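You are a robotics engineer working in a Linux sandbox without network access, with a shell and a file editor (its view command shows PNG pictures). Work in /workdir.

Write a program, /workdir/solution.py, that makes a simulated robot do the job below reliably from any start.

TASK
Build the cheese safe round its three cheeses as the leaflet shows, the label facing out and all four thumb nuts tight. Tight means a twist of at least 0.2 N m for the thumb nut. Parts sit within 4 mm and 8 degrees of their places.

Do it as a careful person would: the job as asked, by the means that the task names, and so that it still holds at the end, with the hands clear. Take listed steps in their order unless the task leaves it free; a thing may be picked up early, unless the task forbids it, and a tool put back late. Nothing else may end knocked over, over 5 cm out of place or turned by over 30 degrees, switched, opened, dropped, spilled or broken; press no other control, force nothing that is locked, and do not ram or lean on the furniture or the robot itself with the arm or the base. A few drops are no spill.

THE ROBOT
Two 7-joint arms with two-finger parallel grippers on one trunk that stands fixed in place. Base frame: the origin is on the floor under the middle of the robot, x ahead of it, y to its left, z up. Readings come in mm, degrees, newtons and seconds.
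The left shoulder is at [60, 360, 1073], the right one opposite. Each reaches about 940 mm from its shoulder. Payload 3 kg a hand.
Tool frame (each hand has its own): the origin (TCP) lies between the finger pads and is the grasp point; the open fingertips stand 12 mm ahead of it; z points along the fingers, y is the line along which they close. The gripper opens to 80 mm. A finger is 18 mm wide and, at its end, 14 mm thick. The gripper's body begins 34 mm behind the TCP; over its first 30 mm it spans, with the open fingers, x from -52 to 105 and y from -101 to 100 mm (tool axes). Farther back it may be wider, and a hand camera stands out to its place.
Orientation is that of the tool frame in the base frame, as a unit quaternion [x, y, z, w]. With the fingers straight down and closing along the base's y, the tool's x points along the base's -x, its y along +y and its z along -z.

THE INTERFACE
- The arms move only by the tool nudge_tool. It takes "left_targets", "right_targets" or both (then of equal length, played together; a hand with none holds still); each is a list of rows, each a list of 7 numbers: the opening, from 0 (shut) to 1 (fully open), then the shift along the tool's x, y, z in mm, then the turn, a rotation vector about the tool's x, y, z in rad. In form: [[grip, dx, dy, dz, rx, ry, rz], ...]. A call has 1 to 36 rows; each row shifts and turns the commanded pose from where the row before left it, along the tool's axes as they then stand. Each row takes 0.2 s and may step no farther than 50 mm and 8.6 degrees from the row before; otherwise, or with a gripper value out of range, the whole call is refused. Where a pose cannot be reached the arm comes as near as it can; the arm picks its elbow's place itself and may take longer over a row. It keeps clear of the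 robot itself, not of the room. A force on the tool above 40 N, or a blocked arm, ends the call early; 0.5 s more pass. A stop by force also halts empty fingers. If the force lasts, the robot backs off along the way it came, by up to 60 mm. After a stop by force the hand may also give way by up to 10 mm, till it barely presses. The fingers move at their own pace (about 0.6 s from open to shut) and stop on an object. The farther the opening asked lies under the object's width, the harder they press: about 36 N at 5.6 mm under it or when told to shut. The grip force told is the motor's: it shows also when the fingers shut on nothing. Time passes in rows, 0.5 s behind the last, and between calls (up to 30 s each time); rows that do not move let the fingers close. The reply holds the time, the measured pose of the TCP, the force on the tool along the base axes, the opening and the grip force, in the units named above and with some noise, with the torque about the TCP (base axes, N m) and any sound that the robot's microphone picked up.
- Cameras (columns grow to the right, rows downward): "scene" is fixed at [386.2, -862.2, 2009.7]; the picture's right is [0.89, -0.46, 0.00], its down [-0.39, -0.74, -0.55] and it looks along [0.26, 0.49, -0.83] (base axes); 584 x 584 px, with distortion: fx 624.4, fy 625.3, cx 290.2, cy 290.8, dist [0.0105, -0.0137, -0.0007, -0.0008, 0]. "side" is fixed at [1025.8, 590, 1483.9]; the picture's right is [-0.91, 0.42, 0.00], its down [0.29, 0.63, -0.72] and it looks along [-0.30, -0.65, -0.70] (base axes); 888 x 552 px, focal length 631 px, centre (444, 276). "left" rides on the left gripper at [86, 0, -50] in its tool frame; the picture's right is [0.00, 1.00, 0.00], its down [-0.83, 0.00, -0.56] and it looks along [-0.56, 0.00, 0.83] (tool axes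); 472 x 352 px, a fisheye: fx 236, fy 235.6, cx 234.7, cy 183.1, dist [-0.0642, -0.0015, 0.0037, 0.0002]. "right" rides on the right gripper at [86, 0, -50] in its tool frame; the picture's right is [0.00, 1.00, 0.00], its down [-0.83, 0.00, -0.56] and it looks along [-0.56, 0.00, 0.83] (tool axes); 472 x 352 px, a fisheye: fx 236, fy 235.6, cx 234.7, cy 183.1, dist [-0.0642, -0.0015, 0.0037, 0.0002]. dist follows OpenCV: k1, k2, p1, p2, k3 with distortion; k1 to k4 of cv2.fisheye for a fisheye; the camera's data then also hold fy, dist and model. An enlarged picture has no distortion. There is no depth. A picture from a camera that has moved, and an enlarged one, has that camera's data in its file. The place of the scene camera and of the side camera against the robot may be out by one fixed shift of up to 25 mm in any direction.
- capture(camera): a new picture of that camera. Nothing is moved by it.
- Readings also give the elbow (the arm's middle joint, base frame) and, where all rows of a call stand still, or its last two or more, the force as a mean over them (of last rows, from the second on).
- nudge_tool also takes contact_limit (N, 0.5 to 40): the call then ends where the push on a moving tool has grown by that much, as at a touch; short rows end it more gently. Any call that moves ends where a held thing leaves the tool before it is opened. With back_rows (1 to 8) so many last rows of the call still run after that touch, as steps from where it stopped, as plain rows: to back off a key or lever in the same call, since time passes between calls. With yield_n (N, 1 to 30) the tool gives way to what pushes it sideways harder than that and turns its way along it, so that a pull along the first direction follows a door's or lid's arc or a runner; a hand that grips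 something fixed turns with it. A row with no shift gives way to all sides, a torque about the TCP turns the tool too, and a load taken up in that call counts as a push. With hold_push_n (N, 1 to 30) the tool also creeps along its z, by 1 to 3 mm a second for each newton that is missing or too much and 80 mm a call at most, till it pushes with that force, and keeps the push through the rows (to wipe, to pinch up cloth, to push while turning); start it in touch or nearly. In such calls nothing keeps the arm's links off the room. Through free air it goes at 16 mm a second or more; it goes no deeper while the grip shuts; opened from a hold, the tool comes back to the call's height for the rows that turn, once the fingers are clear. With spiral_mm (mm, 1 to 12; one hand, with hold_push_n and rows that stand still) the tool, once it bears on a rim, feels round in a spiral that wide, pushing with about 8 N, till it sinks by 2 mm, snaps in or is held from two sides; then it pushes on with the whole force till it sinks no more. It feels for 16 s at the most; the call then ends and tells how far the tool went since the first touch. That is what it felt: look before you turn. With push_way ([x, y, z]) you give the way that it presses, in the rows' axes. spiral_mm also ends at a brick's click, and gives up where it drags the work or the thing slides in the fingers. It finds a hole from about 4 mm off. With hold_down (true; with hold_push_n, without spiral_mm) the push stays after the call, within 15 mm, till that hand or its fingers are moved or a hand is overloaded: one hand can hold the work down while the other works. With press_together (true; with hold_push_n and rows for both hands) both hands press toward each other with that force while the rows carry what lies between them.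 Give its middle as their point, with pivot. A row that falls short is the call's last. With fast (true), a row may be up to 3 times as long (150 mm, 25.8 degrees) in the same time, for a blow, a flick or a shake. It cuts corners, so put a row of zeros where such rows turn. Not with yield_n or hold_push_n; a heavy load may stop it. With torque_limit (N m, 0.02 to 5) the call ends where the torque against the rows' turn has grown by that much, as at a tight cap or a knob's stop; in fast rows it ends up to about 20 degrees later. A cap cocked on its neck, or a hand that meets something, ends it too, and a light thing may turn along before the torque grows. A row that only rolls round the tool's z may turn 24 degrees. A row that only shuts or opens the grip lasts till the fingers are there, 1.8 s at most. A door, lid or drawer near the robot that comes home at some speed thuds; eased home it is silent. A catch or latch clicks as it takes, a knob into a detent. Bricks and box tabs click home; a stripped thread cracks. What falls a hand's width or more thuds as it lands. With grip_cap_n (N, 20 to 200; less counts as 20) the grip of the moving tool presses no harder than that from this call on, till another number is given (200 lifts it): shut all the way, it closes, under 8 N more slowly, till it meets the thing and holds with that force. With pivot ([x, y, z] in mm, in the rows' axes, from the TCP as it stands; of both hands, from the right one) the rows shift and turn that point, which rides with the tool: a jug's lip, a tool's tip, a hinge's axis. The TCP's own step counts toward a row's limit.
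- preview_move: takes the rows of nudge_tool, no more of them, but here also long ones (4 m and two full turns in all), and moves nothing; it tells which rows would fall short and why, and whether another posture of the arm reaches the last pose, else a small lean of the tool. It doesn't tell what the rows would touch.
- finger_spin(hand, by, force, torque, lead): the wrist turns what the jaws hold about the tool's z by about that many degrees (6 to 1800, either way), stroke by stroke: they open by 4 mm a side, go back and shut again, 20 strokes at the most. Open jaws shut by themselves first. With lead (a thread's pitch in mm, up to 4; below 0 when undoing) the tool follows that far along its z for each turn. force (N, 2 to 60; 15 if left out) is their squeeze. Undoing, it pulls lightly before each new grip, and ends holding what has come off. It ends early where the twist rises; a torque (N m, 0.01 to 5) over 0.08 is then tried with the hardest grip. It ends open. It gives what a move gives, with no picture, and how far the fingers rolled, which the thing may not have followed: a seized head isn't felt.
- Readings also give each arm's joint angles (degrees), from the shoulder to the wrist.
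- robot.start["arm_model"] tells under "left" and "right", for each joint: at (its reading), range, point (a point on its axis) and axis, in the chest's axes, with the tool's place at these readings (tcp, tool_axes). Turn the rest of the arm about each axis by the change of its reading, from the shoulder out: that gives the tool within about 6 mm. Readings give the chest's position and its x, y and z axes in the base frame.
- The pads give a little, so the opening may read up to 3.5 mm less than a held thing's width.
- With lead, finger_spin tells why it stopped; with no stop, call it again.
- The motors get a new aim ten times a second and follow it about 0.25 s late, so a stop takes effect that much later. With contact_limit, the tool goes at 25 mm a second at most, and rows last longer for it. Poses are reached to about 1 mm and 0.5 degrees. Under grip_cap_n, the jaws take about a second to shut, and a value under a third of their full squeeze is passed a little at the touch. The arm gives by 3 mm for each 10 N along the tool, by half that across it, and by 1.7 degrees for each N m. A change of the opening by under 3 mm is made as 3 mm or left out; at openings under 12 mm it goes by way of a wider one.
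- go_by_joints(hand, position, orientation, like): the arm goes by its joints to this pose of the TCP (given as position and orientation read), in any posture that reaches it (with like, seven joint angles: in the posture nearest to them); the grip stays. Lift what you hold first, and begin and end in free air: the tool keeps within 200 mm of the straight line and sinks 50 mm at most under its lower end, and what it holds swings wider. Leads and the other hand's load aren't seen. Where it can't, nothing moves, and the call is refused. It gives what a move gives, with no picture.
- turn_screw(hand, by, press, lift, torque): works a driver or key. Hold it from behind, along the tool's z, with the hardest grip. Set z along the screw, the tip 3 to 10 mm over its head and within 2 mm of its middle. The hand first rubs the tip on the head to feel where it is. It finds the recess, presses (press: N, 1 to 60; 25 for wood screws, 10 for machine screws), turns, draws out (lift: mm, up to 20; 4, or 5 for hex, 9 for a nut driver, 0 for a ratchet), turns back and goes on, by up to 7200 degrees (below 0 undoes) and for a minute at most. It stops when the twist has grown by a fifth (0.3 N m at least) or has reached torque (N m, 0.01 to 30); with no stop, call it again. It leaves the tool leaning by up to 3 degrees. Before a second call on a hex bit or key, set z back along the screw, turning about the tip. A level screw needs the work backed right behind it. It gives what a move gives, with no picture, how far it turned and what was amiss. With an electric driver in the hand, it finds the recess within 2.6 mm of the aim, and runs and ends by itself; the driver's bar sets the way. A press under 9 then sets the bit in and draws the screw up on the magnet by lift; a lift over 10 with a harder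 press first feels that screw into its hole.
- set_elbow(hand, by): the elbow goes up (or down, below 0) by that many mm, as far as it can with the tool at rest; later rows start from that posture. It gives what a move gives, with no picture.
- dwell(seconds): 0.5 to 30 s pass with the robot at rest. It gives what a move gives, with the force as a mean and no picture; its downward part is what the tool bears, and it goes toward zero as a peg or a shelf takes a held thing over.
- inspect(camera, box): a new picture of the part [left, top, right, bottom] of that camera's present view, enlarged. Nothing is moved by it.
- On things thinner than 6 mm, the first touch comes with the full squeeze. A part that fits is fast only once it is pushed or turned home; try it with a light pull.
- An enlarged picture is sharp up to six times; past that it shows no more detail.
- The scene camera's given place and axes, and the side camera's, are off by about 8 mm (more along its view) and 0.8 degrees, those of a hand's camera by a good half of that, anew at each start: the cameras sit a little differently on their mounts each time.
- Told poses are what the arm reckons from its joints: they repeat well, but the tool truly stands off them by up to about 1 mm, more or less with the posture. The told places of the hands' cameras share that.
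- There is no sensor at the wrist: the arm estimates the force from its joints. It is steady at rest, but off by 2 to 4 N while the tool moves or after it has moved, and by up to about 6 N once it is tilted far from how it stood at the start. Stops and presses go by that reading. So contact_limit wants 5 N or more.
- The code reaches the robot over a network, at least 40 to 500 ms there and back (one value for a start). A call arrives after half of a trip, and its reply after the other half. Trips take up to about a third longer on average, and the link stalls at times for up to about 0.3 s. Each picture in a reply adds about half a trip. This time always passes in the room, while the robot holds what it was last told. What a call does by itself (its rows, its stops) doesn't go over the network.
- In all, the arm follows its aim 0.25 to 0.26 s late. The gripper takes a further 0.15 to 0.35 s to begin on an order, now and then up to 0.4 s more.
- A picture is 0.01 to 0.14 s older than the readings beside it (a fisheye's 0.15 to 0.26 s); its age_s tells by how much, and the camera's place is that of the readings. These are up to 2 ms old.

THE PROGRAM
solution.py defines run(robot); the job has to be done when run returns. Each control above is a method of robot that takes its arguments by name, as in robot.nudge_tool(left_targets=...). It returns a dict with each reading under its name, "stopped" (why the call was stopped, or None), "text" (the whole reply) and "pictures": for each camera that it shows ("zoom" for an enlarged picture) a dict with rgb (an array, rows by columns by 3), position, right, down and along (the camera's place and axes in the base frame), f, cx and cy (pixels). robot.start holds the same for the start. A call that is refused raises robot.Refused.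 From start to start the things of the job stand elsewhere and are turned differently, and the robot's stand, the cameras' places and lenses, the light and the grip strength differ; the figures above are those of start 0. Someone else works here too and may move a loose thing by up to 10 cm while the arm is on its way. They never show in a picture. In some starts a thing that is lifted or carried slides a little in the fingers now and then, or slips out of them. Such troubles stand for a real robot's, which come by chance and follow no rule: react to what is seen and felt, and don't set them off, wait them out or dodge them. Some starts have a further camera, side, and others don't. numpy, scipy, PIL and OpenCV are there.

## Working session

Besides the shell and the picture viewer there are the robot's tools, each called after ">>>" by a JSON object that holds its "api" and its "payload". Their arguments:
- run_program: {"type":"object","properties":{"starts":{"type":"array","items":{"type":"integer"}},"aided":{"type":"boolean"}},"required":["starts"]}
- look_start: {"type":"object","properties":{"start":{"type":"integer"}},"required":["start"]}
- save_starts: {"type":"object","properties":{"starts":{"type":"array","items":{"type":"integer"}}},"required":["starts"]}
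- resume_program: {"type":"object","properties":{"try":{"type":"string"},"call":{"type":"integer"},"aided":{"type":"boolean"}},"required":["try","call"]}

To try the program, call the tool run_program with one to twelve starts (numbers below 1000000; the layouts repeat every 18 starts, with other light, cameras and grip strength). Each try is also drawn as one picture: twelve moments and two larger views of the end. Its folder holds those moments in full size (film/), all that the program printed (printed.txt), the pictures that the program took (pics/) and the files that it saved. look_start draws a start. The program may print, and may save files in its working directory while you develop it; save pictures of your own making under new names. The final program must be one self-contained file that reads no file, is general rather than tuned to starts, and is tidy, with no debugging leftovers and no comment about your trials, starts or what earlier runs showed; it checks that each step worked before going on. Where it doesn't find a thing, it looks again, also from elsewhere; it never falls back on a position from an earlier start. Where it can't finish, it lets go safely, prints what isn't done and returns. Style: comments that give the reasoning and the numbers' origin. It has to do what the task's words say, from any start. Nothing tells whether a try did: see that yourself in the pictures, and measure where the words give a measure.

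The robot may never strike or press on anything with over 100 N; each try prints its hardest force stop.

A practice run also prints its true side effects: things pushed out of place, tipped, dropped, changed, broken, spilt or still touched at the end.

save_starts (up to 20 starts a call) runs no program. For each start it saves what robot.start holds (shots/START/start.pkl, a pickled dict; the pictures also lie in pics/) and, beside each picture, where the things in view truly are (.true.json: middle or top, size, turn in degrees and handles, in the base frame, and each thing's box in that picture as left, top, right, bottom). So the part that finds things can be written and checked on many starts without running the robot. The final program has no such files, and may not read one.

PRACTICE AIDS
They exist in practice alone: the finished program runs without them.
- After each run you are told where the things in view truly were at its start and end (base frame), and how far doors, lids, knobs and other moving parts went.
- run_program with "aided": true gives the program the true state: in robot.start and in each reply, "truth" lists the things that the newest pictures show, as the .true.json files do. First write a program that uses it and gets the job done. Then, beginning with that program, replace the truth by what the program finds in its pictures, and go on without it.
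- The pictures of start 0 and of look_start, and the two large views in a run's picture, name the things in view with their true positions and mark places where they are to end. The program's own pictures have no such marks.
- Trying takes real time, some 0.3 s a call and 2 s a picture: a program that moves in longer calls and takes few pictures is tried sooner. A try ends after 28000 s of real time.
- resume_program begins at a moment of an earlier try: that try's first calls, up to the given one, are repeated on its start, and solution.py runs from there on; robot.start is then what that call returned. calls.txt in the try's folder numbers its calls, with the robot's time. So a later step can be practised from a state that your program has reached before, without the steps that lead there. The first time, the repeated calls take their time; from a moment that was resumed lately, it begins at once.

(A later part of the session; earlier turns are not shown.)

```bash
cd /workdir/dev; cat geo.py shapes.py
```

```text
from contextlib import suppress
from functools import cache, partial
from itertools import islice, product

import cv2
import numpy as np
from scipy.ndimage import gaussian_filter1d
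from scipy.sparse import coo_matrix
from scipy.sparse.csgraph import dijkstra
from scipy.spatial.transform import Rotation

# ----------------------------------------------------------------------------
# Poses: 4 x 4 matrices in the base frame, mm
# ----------------------------------------------------------------------------

UP = np.array([0.0, 0.0, 1.0])


def frame(position=(0, 0, 0), axes=np.eye(3)):
    pose = np.eye(4)
    pose[:3, :3], pose[:3, 3] = axes, position
    return pose


def turn(axis, degrees):
    return frame(axes=Rotation.from_euler(axis, degrees, degrees=True).as_matrix())


def shift(x=0.0, y=0.0, z=0.0):
    return frame((x, y, z))


def placed(x, y, z, yaw):
    return shift(x, y, z) @ turn("z", yaw)


def from_step(step):
    """The pose of a small step: three shifts, then a rotation vector."""
    return frame(step[:3], Rotation.from_rotvec(step[3:]).as_matrix())


def to_step(pose):
    return np.r_[pose[:3, 3], Rotation.from_matrix(pose[:3, :3]).as_rotvec()]


def inverse(pose):
    return frame(-pose[:3, :3].T @ pose[:3, 3], pose[:3, :3].T)


def apply(pose, points):
    return np.asarray(points, float) @ pose[:3, :3].T + pose[:3, 3]


def wrap(degrees):
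    return (degrees + 180.0) % 360.0 - 180.0


def yaw_of(pose):
    return float(np.degrees(np.arctan2(pose[1, 0], pose[0, 0])))


def tilt_of(pose):
    return float(np.degrees(np.arccos(np.clip(pose[2, 2], -1, 1))))


def raised(pose, height):
    return shift(z=height) @ pose


def gap(a, b):
    """Distance (mm) and angle (degrees) between two poses."""
    step = to_step(inverse(a) @ b)
    return float(np.linalg.norm(step[:3])), float(np.degrees(np.linalg.norm(step[3:])))


def between(a, b, share):
    return a @ from_step(share * to_step(inverse(a) @ b))


def corners(low, high):
    return np.array([[x, y, z] for x in (low[0], high[0]) for y in (low[1], high[1])
                     for z in (low[2], high[2])], float)


def nearest_box(points, boxes, most):
    """The least distance from the points to the boxes, below 0 if one lies inside, `most` at most."""
    points = points[((points > boxes[:, 0].min(0) - most) & (points < boxes[:, 1].max(0) + most)).all(1)]
    outside = np.maximum(boxes[:, 0] - points[:, None], points[:, None] - boxes[:, 1])
    return (np.linalg.norm(np.maximum(outside, 0), axis=2) + np.minimum(outside.max(2), 0)).min(initial=most)


# ----------------------------------------------------------------------------
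# The parts. Sizes are measured from enlarged pictures; each part's origin is
# the middle of its underside.
# ----------------------------------------------------------------------------

TABLE = 740.0                       # height of the table top
TABLE_AREA = ((550, -750), (990, 550))   # its usable part; the leaflet stands behind
TABLE_BLOCK = np.array([[(545, -755, 0), (1250, 555, TABLE)]])   # what the hands keep out of
FLOOR, DECK, ROD_TOP = 14.0, 20.0, 166.0  # base: recess and sockets, top face, rod tips
RODS = [(95, 70), (-95, 70), (95, -70), (-95, -70)]
POST_HEIGHT, PANEL_HEIGHT, SLAT_TOP = 130.0, 123.0, 10.8
GROOVE = 7.0                        # from a post's middle to the floor of a groove
RAIL = 109.0                        # a panel's top rail begins at this height
EAVES = FLOOR + POST_HEIGHT         # the roof lies on the posts
ROOF = 10.0                         # its thickness
SLATE_TOP, STAND_FLOOR = 8.0, 8.0   # what the cheeses and the panels stand on at first


def outline(points, z):
    return [((*a, z), (*b, z)) for a, b in zip(points, points[1:] + points[:1])]


def rectangle(half_x, half_y, z, at=(0, 0)):
    return outline([(at[0] + sx * half_x, at[1] + sy * half_y)
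                    for sx, sy in ((-1, -1), (1, -1), (1, 1), (-1, 1))], z)


def circle(radius, z, at=(0, 0)):
    angles = np.arange(16) * np.pi / 8
    return outline([(at[0] + radius * np.cos(a), at[1] + radius * np.sin(a)) for a in angles], z)


def block(half_x, half_y, low, high, at=(0, 0)):
    return (at[0] - half_x, at[1] - half_y, low), (at[0] + half_x, at[1] + half_y, high)


def uprights(points, low, high):
    return [((*p, low), (*p, high)) for p in points]


def block_edges(half_x, half_y, low, high, at=(0, 0)):
    foot = rectangle(half_x, half_y, low, at)
    return foot + rectangle(half_x, half_y, high, at) + uprights([a[:2] for a, _ in foot], low, high)


def along_edges(edges, spacing):
    """Points on the edges, with the edges' directions there."""
    points, directions = [np.zeros((0, 3))], [np.zeros((0, 3))]
    for a, b in np.array(edges, float):
        length = np.linalg.norm(b - a)
        count = max(1, round(length / spacing))
        points.append(a + np.outer((np.arange(count) + 0.5) / count, b - a))
        directions.append(np.tile((b - a) / length, (count, 1)))
    return np.vstack(points), np.vstack(directions)


def lattice(low, high, spacing):
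    ticks = [np.linspace(a, b, int(np.ceil((b - a) / spacing)) + 1) for a, b in zip(low, high)]
    return np.stack(np.meshgrid(*ticks, indexing="ij"), -1).reshape(-1, len(ticks))


def skin_of(boxes, rounds=(), spacing=7.0):
    """Points on the faces of boxes and turned bodies; they stand for them in clearance checks."""
    points = []
    for low, high in boxes:
        inner = lattice(low, high, spacing)
        points.append(inner[(np.isclose(inner, low) | np.isclose(inner, high)).any(1)])
    for x, y, profile in rounds:
        line = np.array([(0, profile[0][1]), *profile, (0, profile[-1][1])])
        for a, b in zip(line, line[1:]):
            points += [[(x + r * np.cos(angle), y + r * np.sin(angle), z) for angle in np.arange(0, 6.28, 6.28 / int(r + 2))]
                       for r, z in np.linspace(a, b, int(np.linalg.norm(b - a) / spacing) + 2)[1:]]
    return np.vstack(points)


class Shape:
    """Boxes hide things and are in the way, edges are what a picture shows.
    Rounds are turned bodies (x, y, [(radius, z), ...]), seen by their outline.
    `face_edges` lie on a thin part's faces and run together when it is seen edge-on.
    `top` is the height of the face seen from above, `bore` the radius kept
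    clear of its dark middle, `period` the turn after which it looks the same."""

    def __init__(self, boxes=(), edges=(), rounds=(), face_edges=(), spacing=5.0,
                 top=None, colour=None, bore=0.0, period=180):
        self.boxes = np.array(boxes, float).reshape(-1, 2, 3)
        self.points, self.directions = along_edges(edges, spacing)
        self.on_faces = along_edges(face_edges, spacing)
        self.spacing, self.top, self.colour, self.bore, self.period = spacing, top, colour, bore, period
        angles = np.arange(40) * np.pi / 20
        self.rounds = [np.array([(x + r * np.cos(a), y + r * np.sin(a), z)
                                 for r, z in profile for a in angles]) for x, y, profile in rounds]
        around = [(body.min(0), body.max(0)) for body in self.rounds]
        self.bulk = np.array(list(self.boxes) + around)
        self.low, self.high = self.bulk[:, 0].min(0), self.bulk[:, 1].max(0)
        self.skin = skin_of(self.boxes, rounds)
        self.hull = np.vstack([corners(*box) for box in self.boxes] + self.rounds)
        self.middle = UP * self.high[2] / 2
        self.is_round = not len(self.boxes)

    def resting(self, attitude):
        """Turned like this, with its middle over the origin and its lowest point on the plane."""
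        x, y, _ = apply(attitude, self.middle)
        return shift(-x, -y, -apply(attitude, self.hull)[:, 2].min()) @ attitude

    def seen_from(self, eye):
        """Edge points and directions for an eye at this place of the shape's frame."""
        points, directions = [self.points], [self.directions]
        if abs(eye[1]) > 25:
            points.append(self.on_faces[0])
            directions.append(self.on_faces[1])
        for body in self.rounds:
            rays = body - eye
            ahead = rays.mean(0) / np.linalg.norm(rays.mean(0))
            across = np.linalg.svd(ahead[None])[2][1:]
            flat = rays @ across.T / np.maximum(rays @ ahead, 1.0)[:, None]
            rim = body[cv2.convexHull((1000 * flat).astype(np.float32), returnPoints=False)[:, 0]]
            more = along_edges(list(zip(rim, np.roll(rim, -1, 0))), self.spacing)
            points.append(more[0])
            directions.append(more[1])
        return np.vstack(points), np.vstack(directions)


class RodEnd(Shape):
    """Only the two flanks count: the rings of a rod's tip and of its hole are too easily mixed up."""

    def seen_from(self, eye):
        points, directions = super().seen_from(eye)
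        flanks = np.abs(directions[:, 2]) > 0.9
        return points[flanks], directions[flanks]


class FlatPanel(Shape):
    """A panel that lies shows little but its outline and that of the gauze. Where the eye sees a side
    of the frame, that is this side's lower edge, or the gauze in the middle plane; else the upper edge."""

    def __init__(self, standing):
        half = standing.high[0]
        outer = [(-half, 0, 0), (half, 0, 0), (half, 0, PANEL_HEIGHT), (-half, 0, PANEL_HEIGHT)]
        inner = [(20 - half, 0, 14), (20 - half, 0, RAIL), (half - 20, 0, RAIL), (half - 20, 0, 14)]
        edges = [(ring[i - 1], ring[i]) for ring in (outer, inner) for i in range(4)]
        super().__init__(standing.boxes, edges, spacing=4.0, colour=standing.colour)
        self.lowest = np.where(np.arange(len(self.points)) < len(along_edges(edges[:4], 4.0)[0]), -3, 0)

    def seen_from(self, eye):
        side_shows = (np.cross((0, 1, 0), self.directions) * (eye - self.points)).sum(1) > 0
        return self.points + np.outer(np.where(side_shows, self.lowest, 3), (0, np.sign(eye[1]), 0)), self.directions


def base_shape():
    """A board's foot is lost in its shadow, so only the top's edges count."""
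    edges = rectangle(118, 93, DECK) + rectangle(87.25, 46.35, DECK)
    for rod in RODS:
        edges += rectangle(13.9, 13.9, DECK, rod)
    rods = [(*rod, [(2.7, FLOOR), (2.8, ROD_TOP - 1), (2, ROD_TOP)]) for rod in RODS]
    return Shape([block(118, 93, 0, DECK)], edges, rods, top=DECK, colour="wood")


def rack_shape():
    boxes = [block(78, 45, 0, SLAT_TOP)]
    edges = [((-76, y, SLAT_TOP), (76, y, SLAT_TOP))
             for slat in range(6) for y in (15.4 * slat - 45, 15.4 * slat - 32)]
    for end in (-82, 82):
        boxes.append(block(4, 45, 0, 28, (end, 0)))
        edges += block_edges(3.85, 44.85, 0, 27.7, (end, 0))    # the bars' edges are eased
    return Shape(boxes, edges, top=SLAT_TOP, colour="pale wood")


def post_section(half=13, groove=4):
    """The grooves, 8 wide and 6 deep, lie in the +x and +y faces."""
    return [(-half, -half), (half, -half), (half, -groove), (GROOVE, -groove), (GROOVE, groove), (half, groove),
            (half, half), (groove, half), (groove, GROOVE), (-groove, GROOVE), (-groove, half), (-half, half)]


def post_top_shape():
    """Only the top face, with its eased edges: among the walls the rest of a post misleads more than it tells."""
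    return Shape([block(13, 13, -1, 0)], outline(post_section(12.85, 4.1), 0) + circle(4.1, 0), spacing=1.2)


def post_shape():
    section = post_section()
    edges = outline(section, POST_HEIGHT) + circle(4.05, POST_HEIGHT) + outline(section, 0)
    edges += uprights([p for p in section if 13 in np.abs(p)], 0, POST_HEIGHT)
    pieces = [(-13, -13, 7, 7), (7, -13, 13, -4), (-13, 7, -4, 13), (4, 4, 13, 13)]
    boxes = [((a, b, 0), (c, d, POST_HEIGHT)) for a, b, c, d in pieces]
    return Shape(boxes, edges, spacing=2.5, top=POST_HEIGHT, colour="wood", bore=6.0, period=360)


def panel_shape(half, colour):
    """A frame 6 thick with rails of 14 and stiles of 20; the gauze hides nothing."""
    boxes = [block(half, 3, 0, 14), block(half, 3, RAIL, PANEL_HEIGHT),
             block(10, 3, 14, RAIL, (10 - half, 0)), block(10, 3, 14, RAIL, (half - 10, 0))]
    # Seen edge-on, only the corners and the top rail's joint tell how high it is: more points there.
    marks = [((x, y - 0.25, z), (x, y + 0.25, z))
             for x in (-half, half) for z in (0, RAIL, PANEL_HEIGHT) for y in np.linspace(-1.8, 1.8, 7)]
    edges = block_edges(half, 3.2, 0, PANEL_HEIGHT)     # the bright wood bleeds over its edges by 0.2 mm
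    return Shape(boxes, edges + marks, face_edges=block_edges(half - 20, 3, 14, RAIL),
                 spacing=4.0, top=PANEL_HEIGHT, colour=colour)


def roof_shape():
    edges = rectangle(118, 93, ROOF)
    for rod in RODS:
        edges += circle(4.0, ROOF, rod)
    return Shape([block(118, 93, 0, ROOF), block(45, 8, ROOF, 34)], edges, top=ROOF, colour="wood")


def turned_shape(profile, top, colour):
    return Shape(rounds=[(0, 0, profile)], spacing=2.0, top=top, colour=colour, period=1)


SHAPES = {
    "base": base_shape(),
    "rack": rack_shape(),
    "post": post_shape(),
    "post top": post_top_shape(),
    "roof": roof_shape(),
    "long panel": panel_shape(87, "cream"),
    "short panel": panel_shape(62, "cream"),
    "labelled panel": panel_shape(87, "blue"),
    "nut": turned_shape([(11.7, 0), (12.3, 0.6), (12.3, 12.8), (10.4, 15.2), (6, 17.3), (1, 18)], 13.0, "brass"),
    "goat cheese": turned_shape([(18.5, 0), (21.3, 3), (22.4, 10), (22.4, 18), (21, 27), (18, 30.5)], 20.0, "white"),
    "washed cheese": turned_shape([(19, 0), (21.3, 3), (22, 10), (22, 24), (21, 33), (18, 36)], 22.0, "orange"),
    "ashed cheese": turned_shape([(20, 0), (22, 3), (21.5, 8), (13.5, 44), (10, 47.5)], 22.0, "grey"),
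    "slate": Shape([block(115, 35, 0, SLATE_TOP)], rectangle(115, 35, SLATE_TOP), top=SLATE_TOP, colour="dark"),
    "stand": Shape([block(53, 34, 0, 32)]),     # the piece of the stand under one panel
    "rod end": RodEnd(rounds=[(0, 0, [(2.95, -9), (2.95, -2)])], spacing=0.5),
}
PANELS = ("labelled panel", "long panel", "short panel")
# How the tall parts look once they have toppled. A post's grooves may lie on any side, so they are left out.
TOPPLED = {kind: FlatPanel(SHAPES[kind]) for kind in PANELS}
TOPPLED["post"] = Shape([block(13, 13, 0, POST_HEIGHT)], block_edges(13, 13, 0, POST_HEIGHT), spacing=2.5, colour="wood")


class Part:
    """A thing with its pose: in the base frame, or in the tool frame of the hand that holds it."""

    def __init__(self, kind, pose, hand=None, shape=None):
        self.kind, self.pose, self.hand = kind, pose, hand
        self.shape = shape or SHAPES[kind]
        self.home = None        # where it last stood on the table, once it has been taken
        self.seat = None        # its pose on the base, once it is built in

    @property
    def place(self):
        return self.pose[:3, 3]

    @property
    def middle(self):
        return apply(self.pose, self.shape.middle)

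    @property
    def has_fallen(self):
        return tilt_of(self.pose) > 45


def hand_boxes(opening):
    """The gripper in its tool frame: fingertips, fingers, body, wrist, a box
    on its back, and the camera on its stalk."""
    boxes = [block(24, 102, -48, -34), block(35, 104, -160, -48), block(46, 46, -250, -95),
             ((-52, -17, -100), (-24, 17, -40)), ((24, -6, -105), (85, 6, -56)), ((74, -13, -80), (110, 13, -39))]
    for side in (-1, 1):
        boxes.append(block(9, 7, -6, 12, (0, side * (opening / 2 + 7))))
        boxes.append(block(10.5, 10, -20, -6, (0, side * (opening / 2 + 11))))
        boxes.append(block(10.5, 13, -34, -20, (0, side * (opening / 2 + 14))))
    return np.array(boxes, float)


@cache
def hand_skin(opening):
    return skin_of(hand_boxes(opening), spacing=10.0)
```

```bash
cd /workdir/dev; cat vision.py
```

```text
# ----------------------------------------------------------------------------
# Pictures, and fitting the parts' edges to them
# ----------------------------------------------------------------------------

def nominal_mount():
    """The hand camera's frame (right, down, along) in the tool frame."""
    c, s = np.cos(np.radians(34.2)), np.sin(np.radians(34.2))
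    return frame((86, 0, -50), np.array([[0, 1, 0], [-c, 0, -s], [-s, 0, c]]).T)


def spread(x, y, z, rx, ry, rz):
    """Standard deviations of a step, given in mm and degrees."""
    return np.r_[x, y, z, np.radians([rx, ry, rz])]


# How far a pose may be from the guess. A standing thing is free in its plane;
# a held one can sink and swing between the pads (tool axes).
STANDING = spread(10, 10, 0.3, 0.1, 0.1, 10)
STANDING_ROUND = spread(10, 10, 0.3, 0.1, 0.1, 0.01)
PROPPED = spread(10, 10, 6, 6, 6, 10)
GRIPPED = spread(0.4, 0.5, 4, 0.4, 5, 0.4)
SWUNG = spread(0.1, 0.5, 0.1, 0.4, 5, 0.4)
SEATED = spread(3, 3, 3, 1, 1, 3)
GRIPPED_ROUND = spread(2, 0.7, 3, 0.5, 3, 0.01)
SUNK = spread(0.01, 0.7, 3, 0.01, 0.01, 0.01)   # of a nut the fingers leave too little in view to tell more
ACROSS_PADS = spread(0.01, 0.7, 0.01, 0.8, 0.01, 0.5)
IN_SOCKET = spread(3, 3, 0.5, 0.1, 0.1, 2)
HELD_OUT = spread(10, 1.5, 6, 0.7, 5, 0.7)      # a panel in the other hand, in its own axes
UNBOUND = spread(20, 20, 10, 2, 2, 10)
MOUNT_ERROR = spread(5, 5, 5, 0.6, 0.6, 0.6)        # as the robot's description gives it
ARM_ERROR = spread(0.3, 0.3, 0.3, 0.06, 0.06, 0.06)  # told against true pose, view by view


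def told_pose(picture):
    return frame(picture["position"], np.column_stack([picture["right"], picture["down"], picture["along"]]))


class Camera:
    def __init__(self, hand, picture, tool):
        self.hand = hand
        self.lens = {key: value for key, value in picture.items() if key != "rgb"}
        self.told_mount = inverse(tool) @ told_pose(picture)
        self.mount = nominal_mount()    # the true one, once calibrated
        self.table_tone = None      # the table's colour in it, as a white balance


def to_pixels(lens, points):
    """Project points that are given in the camera's frame."""
    x, y, z = points.T
    if lens.get("model") == "fisheye":
        radius = np.maximum(np.hypot(x, y), 1e-9)
        angle = np.minimum(np.arctan2(radius, z), 1.6)
        scale = angle * np.polyval(np.r_[np.array(lens["dist"])[::-1], 1.0], angle ** 2) / radius
    else:
        scale = 1 / np.maximum(z, 1e-3)
    return np.column_stack([lens["cx"] + lens["f"] * scale * x,
                            lens["cy"] + lens.get("fy", lens["f"]) * scale * y])


def blocked(eye, points, boxes):
    """Which lines of sight from the eye to the points pass through one of the boxes?"""
    if not len(boxes) or not len(points):
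        return np.zeros(len(points), bool)
    rays = points - eye
    rays = np.where(np.abs(rays) < 1e-9, 1e-9, rays)[:, None]
    a, b = (boxes[:, 0] - eye) / rays, (boxes[:, 1] - eye) / rays
    enter, leave = np.minimum(a, b).max(2), np.maximum(a, b).min(2)
    return ((enter < leave) & (enter < 1) & (leave > 0)).any(1)


def grown(boxes, by):
    return boxes + np.array([[-by], [by]])


class View:
    """One picture of a hand camera. The arm creeps by half a millimetre after
    a move, so the tool's pose is taken from the picture's own data."""

    def __init__(self, picture, camera, opening):
        self.lens = {key: value for key, value in picture.items() if key != "rgb"}
        self.rgb = cv2.GaussianBlur(picture["rgb"].astype(np.float32), (0, 0), 0.7)
        self.camera, self.tool = camera, told_pose(picture) @ inverse(camera.told_mount)
        self.error = np.eye(4)      # how far the tool truly stood off its told pose
        boxes = hand_boxes(opening)
        self.fingers = grown(np.r_[boxes[:1], boxes[6:]], 1.0)

    def eye(self):
        return self.tool @ self.error @ self.camera.mount

    def seen_pose(self, part):
        """The part's pose in the camera's frame."""
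        if part.hand == self.camera.hand:
            return inverse(self.camera.mount) @ part.pose
        return inverse(self.eye()) @ part.pose

    def shows(self, points):
        """Which points (camera frame) lie in the picture and clear of the hand?"""
        pixels = to_pixels(self.lens, points)
        height, width = self.rgb.shape[:2]
        good = (points[:, 2] > 5) & (pixels > 3).all(1) & (pixels < (width - 4, height - 4)).all(1)
        # The lens gives a round picture, 60 degrees to each side.
        good &= points[:, 2] > np.cos(np.radians(57)) * np.linalg.norm(points, axis=1)
        mount = self.camera.mount
        good[good] = ~blocked(mount[:3, 3], apply(mount, points[good]), self.fingers)
        return good

    def usable(self, pixels):
        """Which pixels show the room rather than the hand or the lens's black corners?"""
        mask = np.zeros(self.rgb.shape[:2], np.uint8)
        mask[3:-3, 3:-3] = 1
        if self.lens.get("model") == "fisheye":
            rows, columns = np.indices(mask.shape)
            mask &= np.hypot(columns - self.lens["cx"], rows - self.lens["cy"]) < 0.93 * self.lens["f"]
        for low, high in self.fingers:
            seen = apply(inverse(self.camera.mount), lattice(low, high, 12))
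            outline = to_pixels(self.lens, seen[seen[:, 2] > 8]).astype(np.int32)
            cv2.fillConvexPoly(mask, cv2.convexHull(outline), 0)
        pixels = pixels.astype(np.float32)
        return cv2.remap(mask, pixels[..., 0], pixels[..., 1], cv2.INTER_NEAREST)

    def colours(self, pixels):
        pixels = np.asarray(pixels, np.float32)
        return cv2.remap(self.rgb, pixels[..., 0], pixels[..., 1], cv2.INTER_LINEAR,
                         borderMode=cv2.BORDER_REPLICATE)


def step_jacobian(points, gradients):
    """How gradient . point changes with a small step of the points' frame."""
    return np.hstack([gradients, np.cross(points, gradients)])


class Trace:
    """The edge points of one part that one view can show, and how strong an
    edge the picture has at each distance across them."""

    def __init__(self, view, part, others, reach):
        self.view, self.part = view, part
        pose = view.seen_pose(part)
        eye = inverse(pose)[:3, 3]
        points, directions = part.shape.seen_from(eye)
        keep = view.shows(apply(pose, points))
        keep[keep] = ~blocked(eye, points[keep], grown(part.shape.boxes, -0.35))
        for other in others:
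            if other is not part and keep.any():
                into = inverse(view.seen_pose(other))
                keep[keep] = ~blocked(into[:3, 3], apply(into @ pose, points[keep]), other.shape.bulk)
        rays = points - eye
        keep &= np.linalg.norm(np.cross(rays, directions), axis=1) > 0.2 * np.linalg.norm(rays, axis=1)
        self.points, directions = points[keep], directions[keep]
        self.count = len(self.points)
        if not self.count:
            return
        seen = apply(pose, self.points)
        self.pixels = to_pixels(view.lens, seen)
        tangents = to_pixels(view.lens, apply(pose, self.points + 0.1 * directions)) - self.pixels
        tangents /= np.linalg.norm(tangents, axis=1)[:, None]
        self.normals = tangents[:, ::-1] * (1, -1)
        self.scale = view.lens["f"] / np.linalg.norm(seen, axis=1)      # pixels per mm
        width = int(min(reach * np.median(self.scale), 90)) + 3
        self.pitch = 0.5 if width < 25 else 1.0
        offsets = np.arange(-width, width + 0.1, self.pitch)
        across = self.pixels[:, None] + offsets[None, :, None] * self.normals[:, None]
        profile = sum(view.colours(across + k * tangents[:, None]) for k in (-1.5, 0, 1.5)) / 3
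        # Contrast per pixel against the brightness there, so that shade and exposure don't count.
        change = np.linalg.norm(profile[:, 2:] - profile[:, :-2], axis=2) / (2 * self.pitch)
        self.strength = change / (np.linalg.norm(profile[:, 1:-1], axis=2) + 30)
        self.offsets = offsets[1:-1]

    def pick_edges(self, reach):
        """Take the likeliest edge within about `reach` mm of each point."""
        s, rows = self.strength, np.arange(self.count)
        peak = np.zeros_like(s)
        peak[:, 1:-1] = (s[:, 1:-1] >= s[:, 2:]) & (s[:, 1:-1] > s[:, :-2])
        self.window = np.maximum(reach * self.scale, 1.5)
        nearness = np.exp(-(self.offsets / self.window[:, None]) ** 2)
        best = np.argmax(peak * np.sqrt(s) * nearness, 1).clip(1, s.shape[1] - 2)
        before, at, after = s[rows, best - 1], s[rows, best], s[rows, best + 1]
        offset = self.offsets[best] + 0.5 * self.pitch * (before - after) / np.minimum(before - 2 * at + after, -1e-9)
        self.weight = peak[rows, best] * np.clip((at - 0.008) / 0.03, 0, 1)
        self.found = self.pixels + offset.clip(-99, 99)[:, None] * self.normals

    def linearise(self):
        """Misfit in pixels, and its change with steps of the part, the mount and the tool."""
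        view, part = self.view, self.part
        pose = view.seen_pose(part)
        seen = apply(pose, self.points)
        pixels = to_pixels(view.lens, seen)
        gradients = np.column_stack([((to_pixels(view.lens, seen + 0.01 * axis) - pixels) * self.normals).sum(1)
                                     for axis in np.eye(3)]) / 0.01
        mount = view.camera.mount
        in_tool = step_jacobian(apply(mount, seen), gradients @ mount[:3, :3].T)
        if part.hand == view.camera.hand:
            by_part, by_tool = in_tool, 0 * in_tool
        else:
            into = inverse(step_axes(part, part.pose)) @ part.pose @ inverse(pose)
            by_part, by_tool = step_jacobian(apply(into, seen), gradients @ into[:3, :3].T), -in_tool
        misfit = ((pixels - self.found) * self.normals).sum(1)
        return misfit, by_part, -step_jacobian(seen, gradients), by_tool


def step_axes(part, pose):
    """Steps of a held part are taken in the tool's axes, those of others in level axes that turn with them."""
    return np.eye(4) if part.hand else placed(*apply(pose, part.shape.middle)[:2], pose[2, 3], yaw_of(pose))


def stepped(part, pose, step):
    axes = step_axes(part, pose)
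    return axes @ from_step(step) @ inverse(axes) @ pose


def solve(traces, priors, calibrate=False):
    """Robust least squares over the parts' poses, each view's arm error and,
    on request, the cameras' mounts. priors: {part: (guess, spread)}."""
    views = list(dict.fromkeys(t.view for t in traces))
    cameras = list(dict.fromkeys(v.camera for v in views)) if calibrate else []
    from_several_places = any(gap(view.tool, views[0].tool)[0] > 3 for view in views)
    unknowns = list(priors) + (views if from_several_places else []) + cameras
    slot = {u: slice(6 * i, 6 * i + 6) for i, u in enumerate(unknowns)}
    for _ in range(4):
        normal, right = np.zeros((6 * len(unknowns),) * 2), np.zeros(6 * len(unknowns))
        for unknown, s in slot.items():
            if unknown in priors:
                guess, sigma = priors[unknown]
                axes = step_axes(unknown, guess)
                off = inverse(axes) @ unknown.pose @ inverse(guess) @ axes
            elif unknown in views:
                off, sigma = unknown.error, ARM_ERROR
            else:
                off, sigma = inverse(nominal_mount()) @ unknown.mount, MOUNT_ERROR
            normal[s, s] += np.diag(sigma ** -2)
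            right[s] -= to_step(off) / sigma ** 2
        for trace in traces:
            misfit, *jacobians = trace.linearise()
            # Neighbouring points share their errors, so each counts as rather uncertain.
            noise = np.hypot(0.5, 0.4 * trace.scale)
            weight = trace.weight / (noise ** 2 * (1 + (2.5 * misfit / trace.window) ** 2) ** 2)
            blocks = [(slot[u], j) for u, j in zip((trace.part, trace.view.camera, trace.view), jacobians) if u in slot]
            for s, j in blocks:
                right[s] -= j.T @ (weight * misfit)
                for t, k in blocks:
                    normal[s, t] += j.T @ (weight[:, None] * k)
        step = np.linalg.solve(normal, right)
        for unknown, s in slot.items():
            if unknown in priors:
                unknown.pose = stepped(unknown, unknown.pose, step[s])
            elif unknown in views:
                unknown.error = unknown.error @ from_step(step[s])
            else:
                unknown.mount = unknown.mount @ from_step(step[s])


def traces_of(views, parts, others, reach):
    traces = [Trace(view, part, others, 2 * reach) for view in views for part in parts]
    traces = [t for t in traces if t.count >= 8]
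    for trace in traces:
        trace.pick_edges(reach)
    return traces


def snap(part, views, others, sigma, reach):
    """Try a grid of steps in the part's three freest directions and take the
    one that lays most of its edges on edges of the pictures."""
    traces = traces_of(views, [part], others, reach)
    if not traces:
        return
    by_part = [t.linearise()[1] for t in traces]
    motion = np.sqrt(np.mean(np.vstack([j / t.scale[:, None] for j, t in zip(by_part, traces)]) ** 2, 0))
    free = np.argsort(-motion * sigma)[:3]
    limit = np.minimum(0.7 * reach / np.maximum(motion[free], 1e-9), 2.5 * sigma[free])
    counts = np.clip(np.ceil(9 * limit * motion[free] / (0.7 * reach)), 0, 9).astype(int)
    grid = np.stack(np.meshgrid(*[np.linspace(-m, m, 2 * n + 1) for m, n in zip(limit, counts)]), -1).reshape(-1, 3)
    score, total = np.zeros(len(grid)), 0
    for trace, jacobian in zip(traces, by_part):
        some = slice(None, None, 1 + trace.count // 250)
        blur = max(1, int(0.1 * reach * np.median(trace.scale) / trace.pitch))
        strength = trace.strength[some] / (trace.strength[some] + 0.04)
        strength = cv2.blur(cv2.dilate(strength, np.ones((1, 2 * (blur // 2) + 1))), (2 * blur + 1, 1))
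        index = (grid @ jacobian[some][:, free].T - trace.offsets[0]) / trace.pitch
        index = np.rint(index).astype(int).clip(0, strength.shape[1] - 1)
        score += strength[np.arange(len(strength)), index].sum(1)
        total += len(strength)
    step = np.zeros(6)
    step[free] = grid[np.argmax(score / total - 0.01 * ((grid / limit) ** 2).sum(1))]
    part.pose = stepped(part, part.pose, step)


def support(traces, part):
    """The share of the part's visible edge points that lie on an edge of the pictures."""
    hits = [t.weight * (np.abs(t.linearise()[0]) < np.maximum(0.5 * t.scale, 0.7)) for t in traces if t.part is part]
    return float(np.mean(np.concatenate(hits))) if hits else 0.0


FROM_AFAR = (3, 2, 1.2, 0.8, 0.6)   # mm within which edges are taken, round by round, after a rough guess


def fit(views, freedoms, others=(), reach=6.0, widths=(1.5, 0.8, 0.6)):
    """Fit parts ({part: spread}) that lie within `reach` mm of their poses. Returns each part's support."""
    others = list(dict.fromkeys([*others, *freedoms]))
    priors = {part: (part.pose, sigma) for part, sigma in freedoms.items()}
    for part, sigma in freedoms.items():
        for width in (reach, reach / 3):
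            if width >= 2:
                snap(part, views, others, sigma, width)
    for width in widths:
        traces = traces_of(views, freedoms, others, width)
        solve(traces, priors)
    return {part: support(traces, part) for part in freedoms}


def fit_held(view, part, sigma, others):
    """Fit a part in the fingers. It may have sunk and swung since the last look, so several
    guesses are tried; the one that it hasn't moved wins a close call. Returns the support."""
    last, best, most = part.pose, part.pose, 0.0
    for swing in (0, -2, 2, -4, 4, -6, 6, -9, 9) if sigma[4] > 0.01 else (0,):
        for sink in np.arange(0, 15, 3.5) if sigma[2] > 1 else (0,):
            part.pose = shift(z=sink) @ turn("y", swing) @ last
            found = fit([view], {part: sigma}, others, reach=0, widths=(2.5, 1.2, 0.6))[part]
            if found > most + 0.02:
                best, most = part.pose, found
        if most > 0.93:
            break
    part.pose = best
    return most


class EndFace:
    """A panel held by its top rail shows the camera little but one end face, as a narrow
    strip. Edge fitting can't tell there how it has sunk or swung. The shades along
    the strip's middle can: they give the angles of its foot, the rail's joint and its top."""

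    PITCH = 0.05
    ANGLES = np.arange(3.0, 58.0, PITCH)    # from the tool's z, towards the fingers

    def __init__(self, view, panel):
        self.eye, self.pose = view.camera.mount[:3, 3], panel.pose
        self.end = panel.shape.high[0] * np.sign(panel.pose[0, 0])
        eye, angles = apply(inverse(panel.pose), self.eye), np.radians(self.ANGLES)
        rays = np.column_stack([-np.sin(angles), 0 * angles, np.cos(angles)]) @ panel.pose[:3, :3]
        to_end = (self.end - eye[0]) / rays[:, 0]
        lengths = np.maximum(np.where(to_end > 0, to_end, np.inf).clip(0, 190), (PANEL_HEIGHT - eye[2]) / rays[:, 2])
        middle = (eye + rays * lengths[:, None]) * (1, 0, 1)
        pixels = np.array([to_pixels(view.lens, apply(view.seen_pose(panel), middle + (0, y, 0)))
                           for y in np.linspace(-1.2, 1.2, 9)])
        self.shade = np.log(view.colours(pixels).mean(0) + 15)
        self.slope = gaussian_filter1d(self.shade, 3, axis=0, order=1) / self.PITCH

    def angle(self, pose, height):
        x, _, z = apply(pose, (self.end, 0, height)) - self.eye
        return np.degrees(np.arctan2(-x, z))

    def foot(self):
        """Walk down the plain stile to the first change of shade by 15 % that lasts
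        for 0.8 degrees. The lower rail's joint, just before it, is half as wide."""
        start = np.searchsorted(self.ANGLES, self.angle(self.pose, 0) + 11)
        for i in range(start, 20, -1):
            plain = np.median(self.shade[i + 6:i + 50], axis=0)
            if np.linalg.norm(self.shade[i - 16:i] - plain, axis=1).min() > 0.15:
                near = slice(i - 6, i + 8)
                return self.ANGLES[near][np.linalg.norm(self.slope[near], axis=1).argmax()]
        return None

    def measured_pose(self):
        """For each sink the foot's angle gives the swing; the right sink lays the top and the joint on lines."""
        foot = self.foot()
        if foot is None:
            return None
        lines = gaussian_filter1d(np.linalg.norm(self.slope, axis=1), 4)
        best, most = None, 0.0
        for sink in np.arange(-6, 16, 0.1):
            swings = np.array([-15, -5, 0, 5, 15])
            feet = [self.angle(shift(z=sink) @ turn("y", swing) @ self.pose, 0) for swing in swings]
            pose = shift(z=sink) @ turn("y", np.interp(-foot, -np.array(feet), swings)) @ self.pose
            score = np.sqrt(np.interp([self.angle(pose, PANEL_HEIGHT), self.angle(pose, RAIL)], self.ANGLES, lines)).sum()
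            if score > most:
                best, most = pose, score
        return best

    def moved_since(self, earlier):
        """By how many degrees the top and the joint have moved in the picture; the foot may be hidden."""
        low, high = np.searchsorted(self.ANGLES, [self.angle(self.pose, RAIL) - 1.5, self.angle(self.pose, PANEL_HEIGHT) + 1.5])
        shifts = np.arange(-60, 61)
        return self.PITCH * abs(shifts[np.argmax([(earlier.slope[low:high] * np.roll(self.slope, n, 0)[low:high]).sum() for n in shifts])])


def shows_label(view, panel):
    """The label, 60 mm long, is white on the blue top rail. So on its
    face the rail's middle is at least half as red again as its ends."""
    pose = view.seen_pose(panel)
    side = np.sign(inverse(pose)[1, 3])
    middle, ends = (view.colours(to_pixels(view.lens, apply(pose, points))[None])[0, :, 0].mean()
                    for xs in (range(-24, 25, 3), (-46, -42, -38, 38, 42, 46))
                    for points in [[(x, 3 * side, RAIL + z) for x in xs for z in (4, 7, 10)]])
    return middle > 1.5 * ends


def label_side(view, panel):
    """The sign of y on the panel's labelled face."""
    return np.sign(inverse(view.seen_pose(panel))[1, 3]) * (1 if shows_label(view, panel) else -1)
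```

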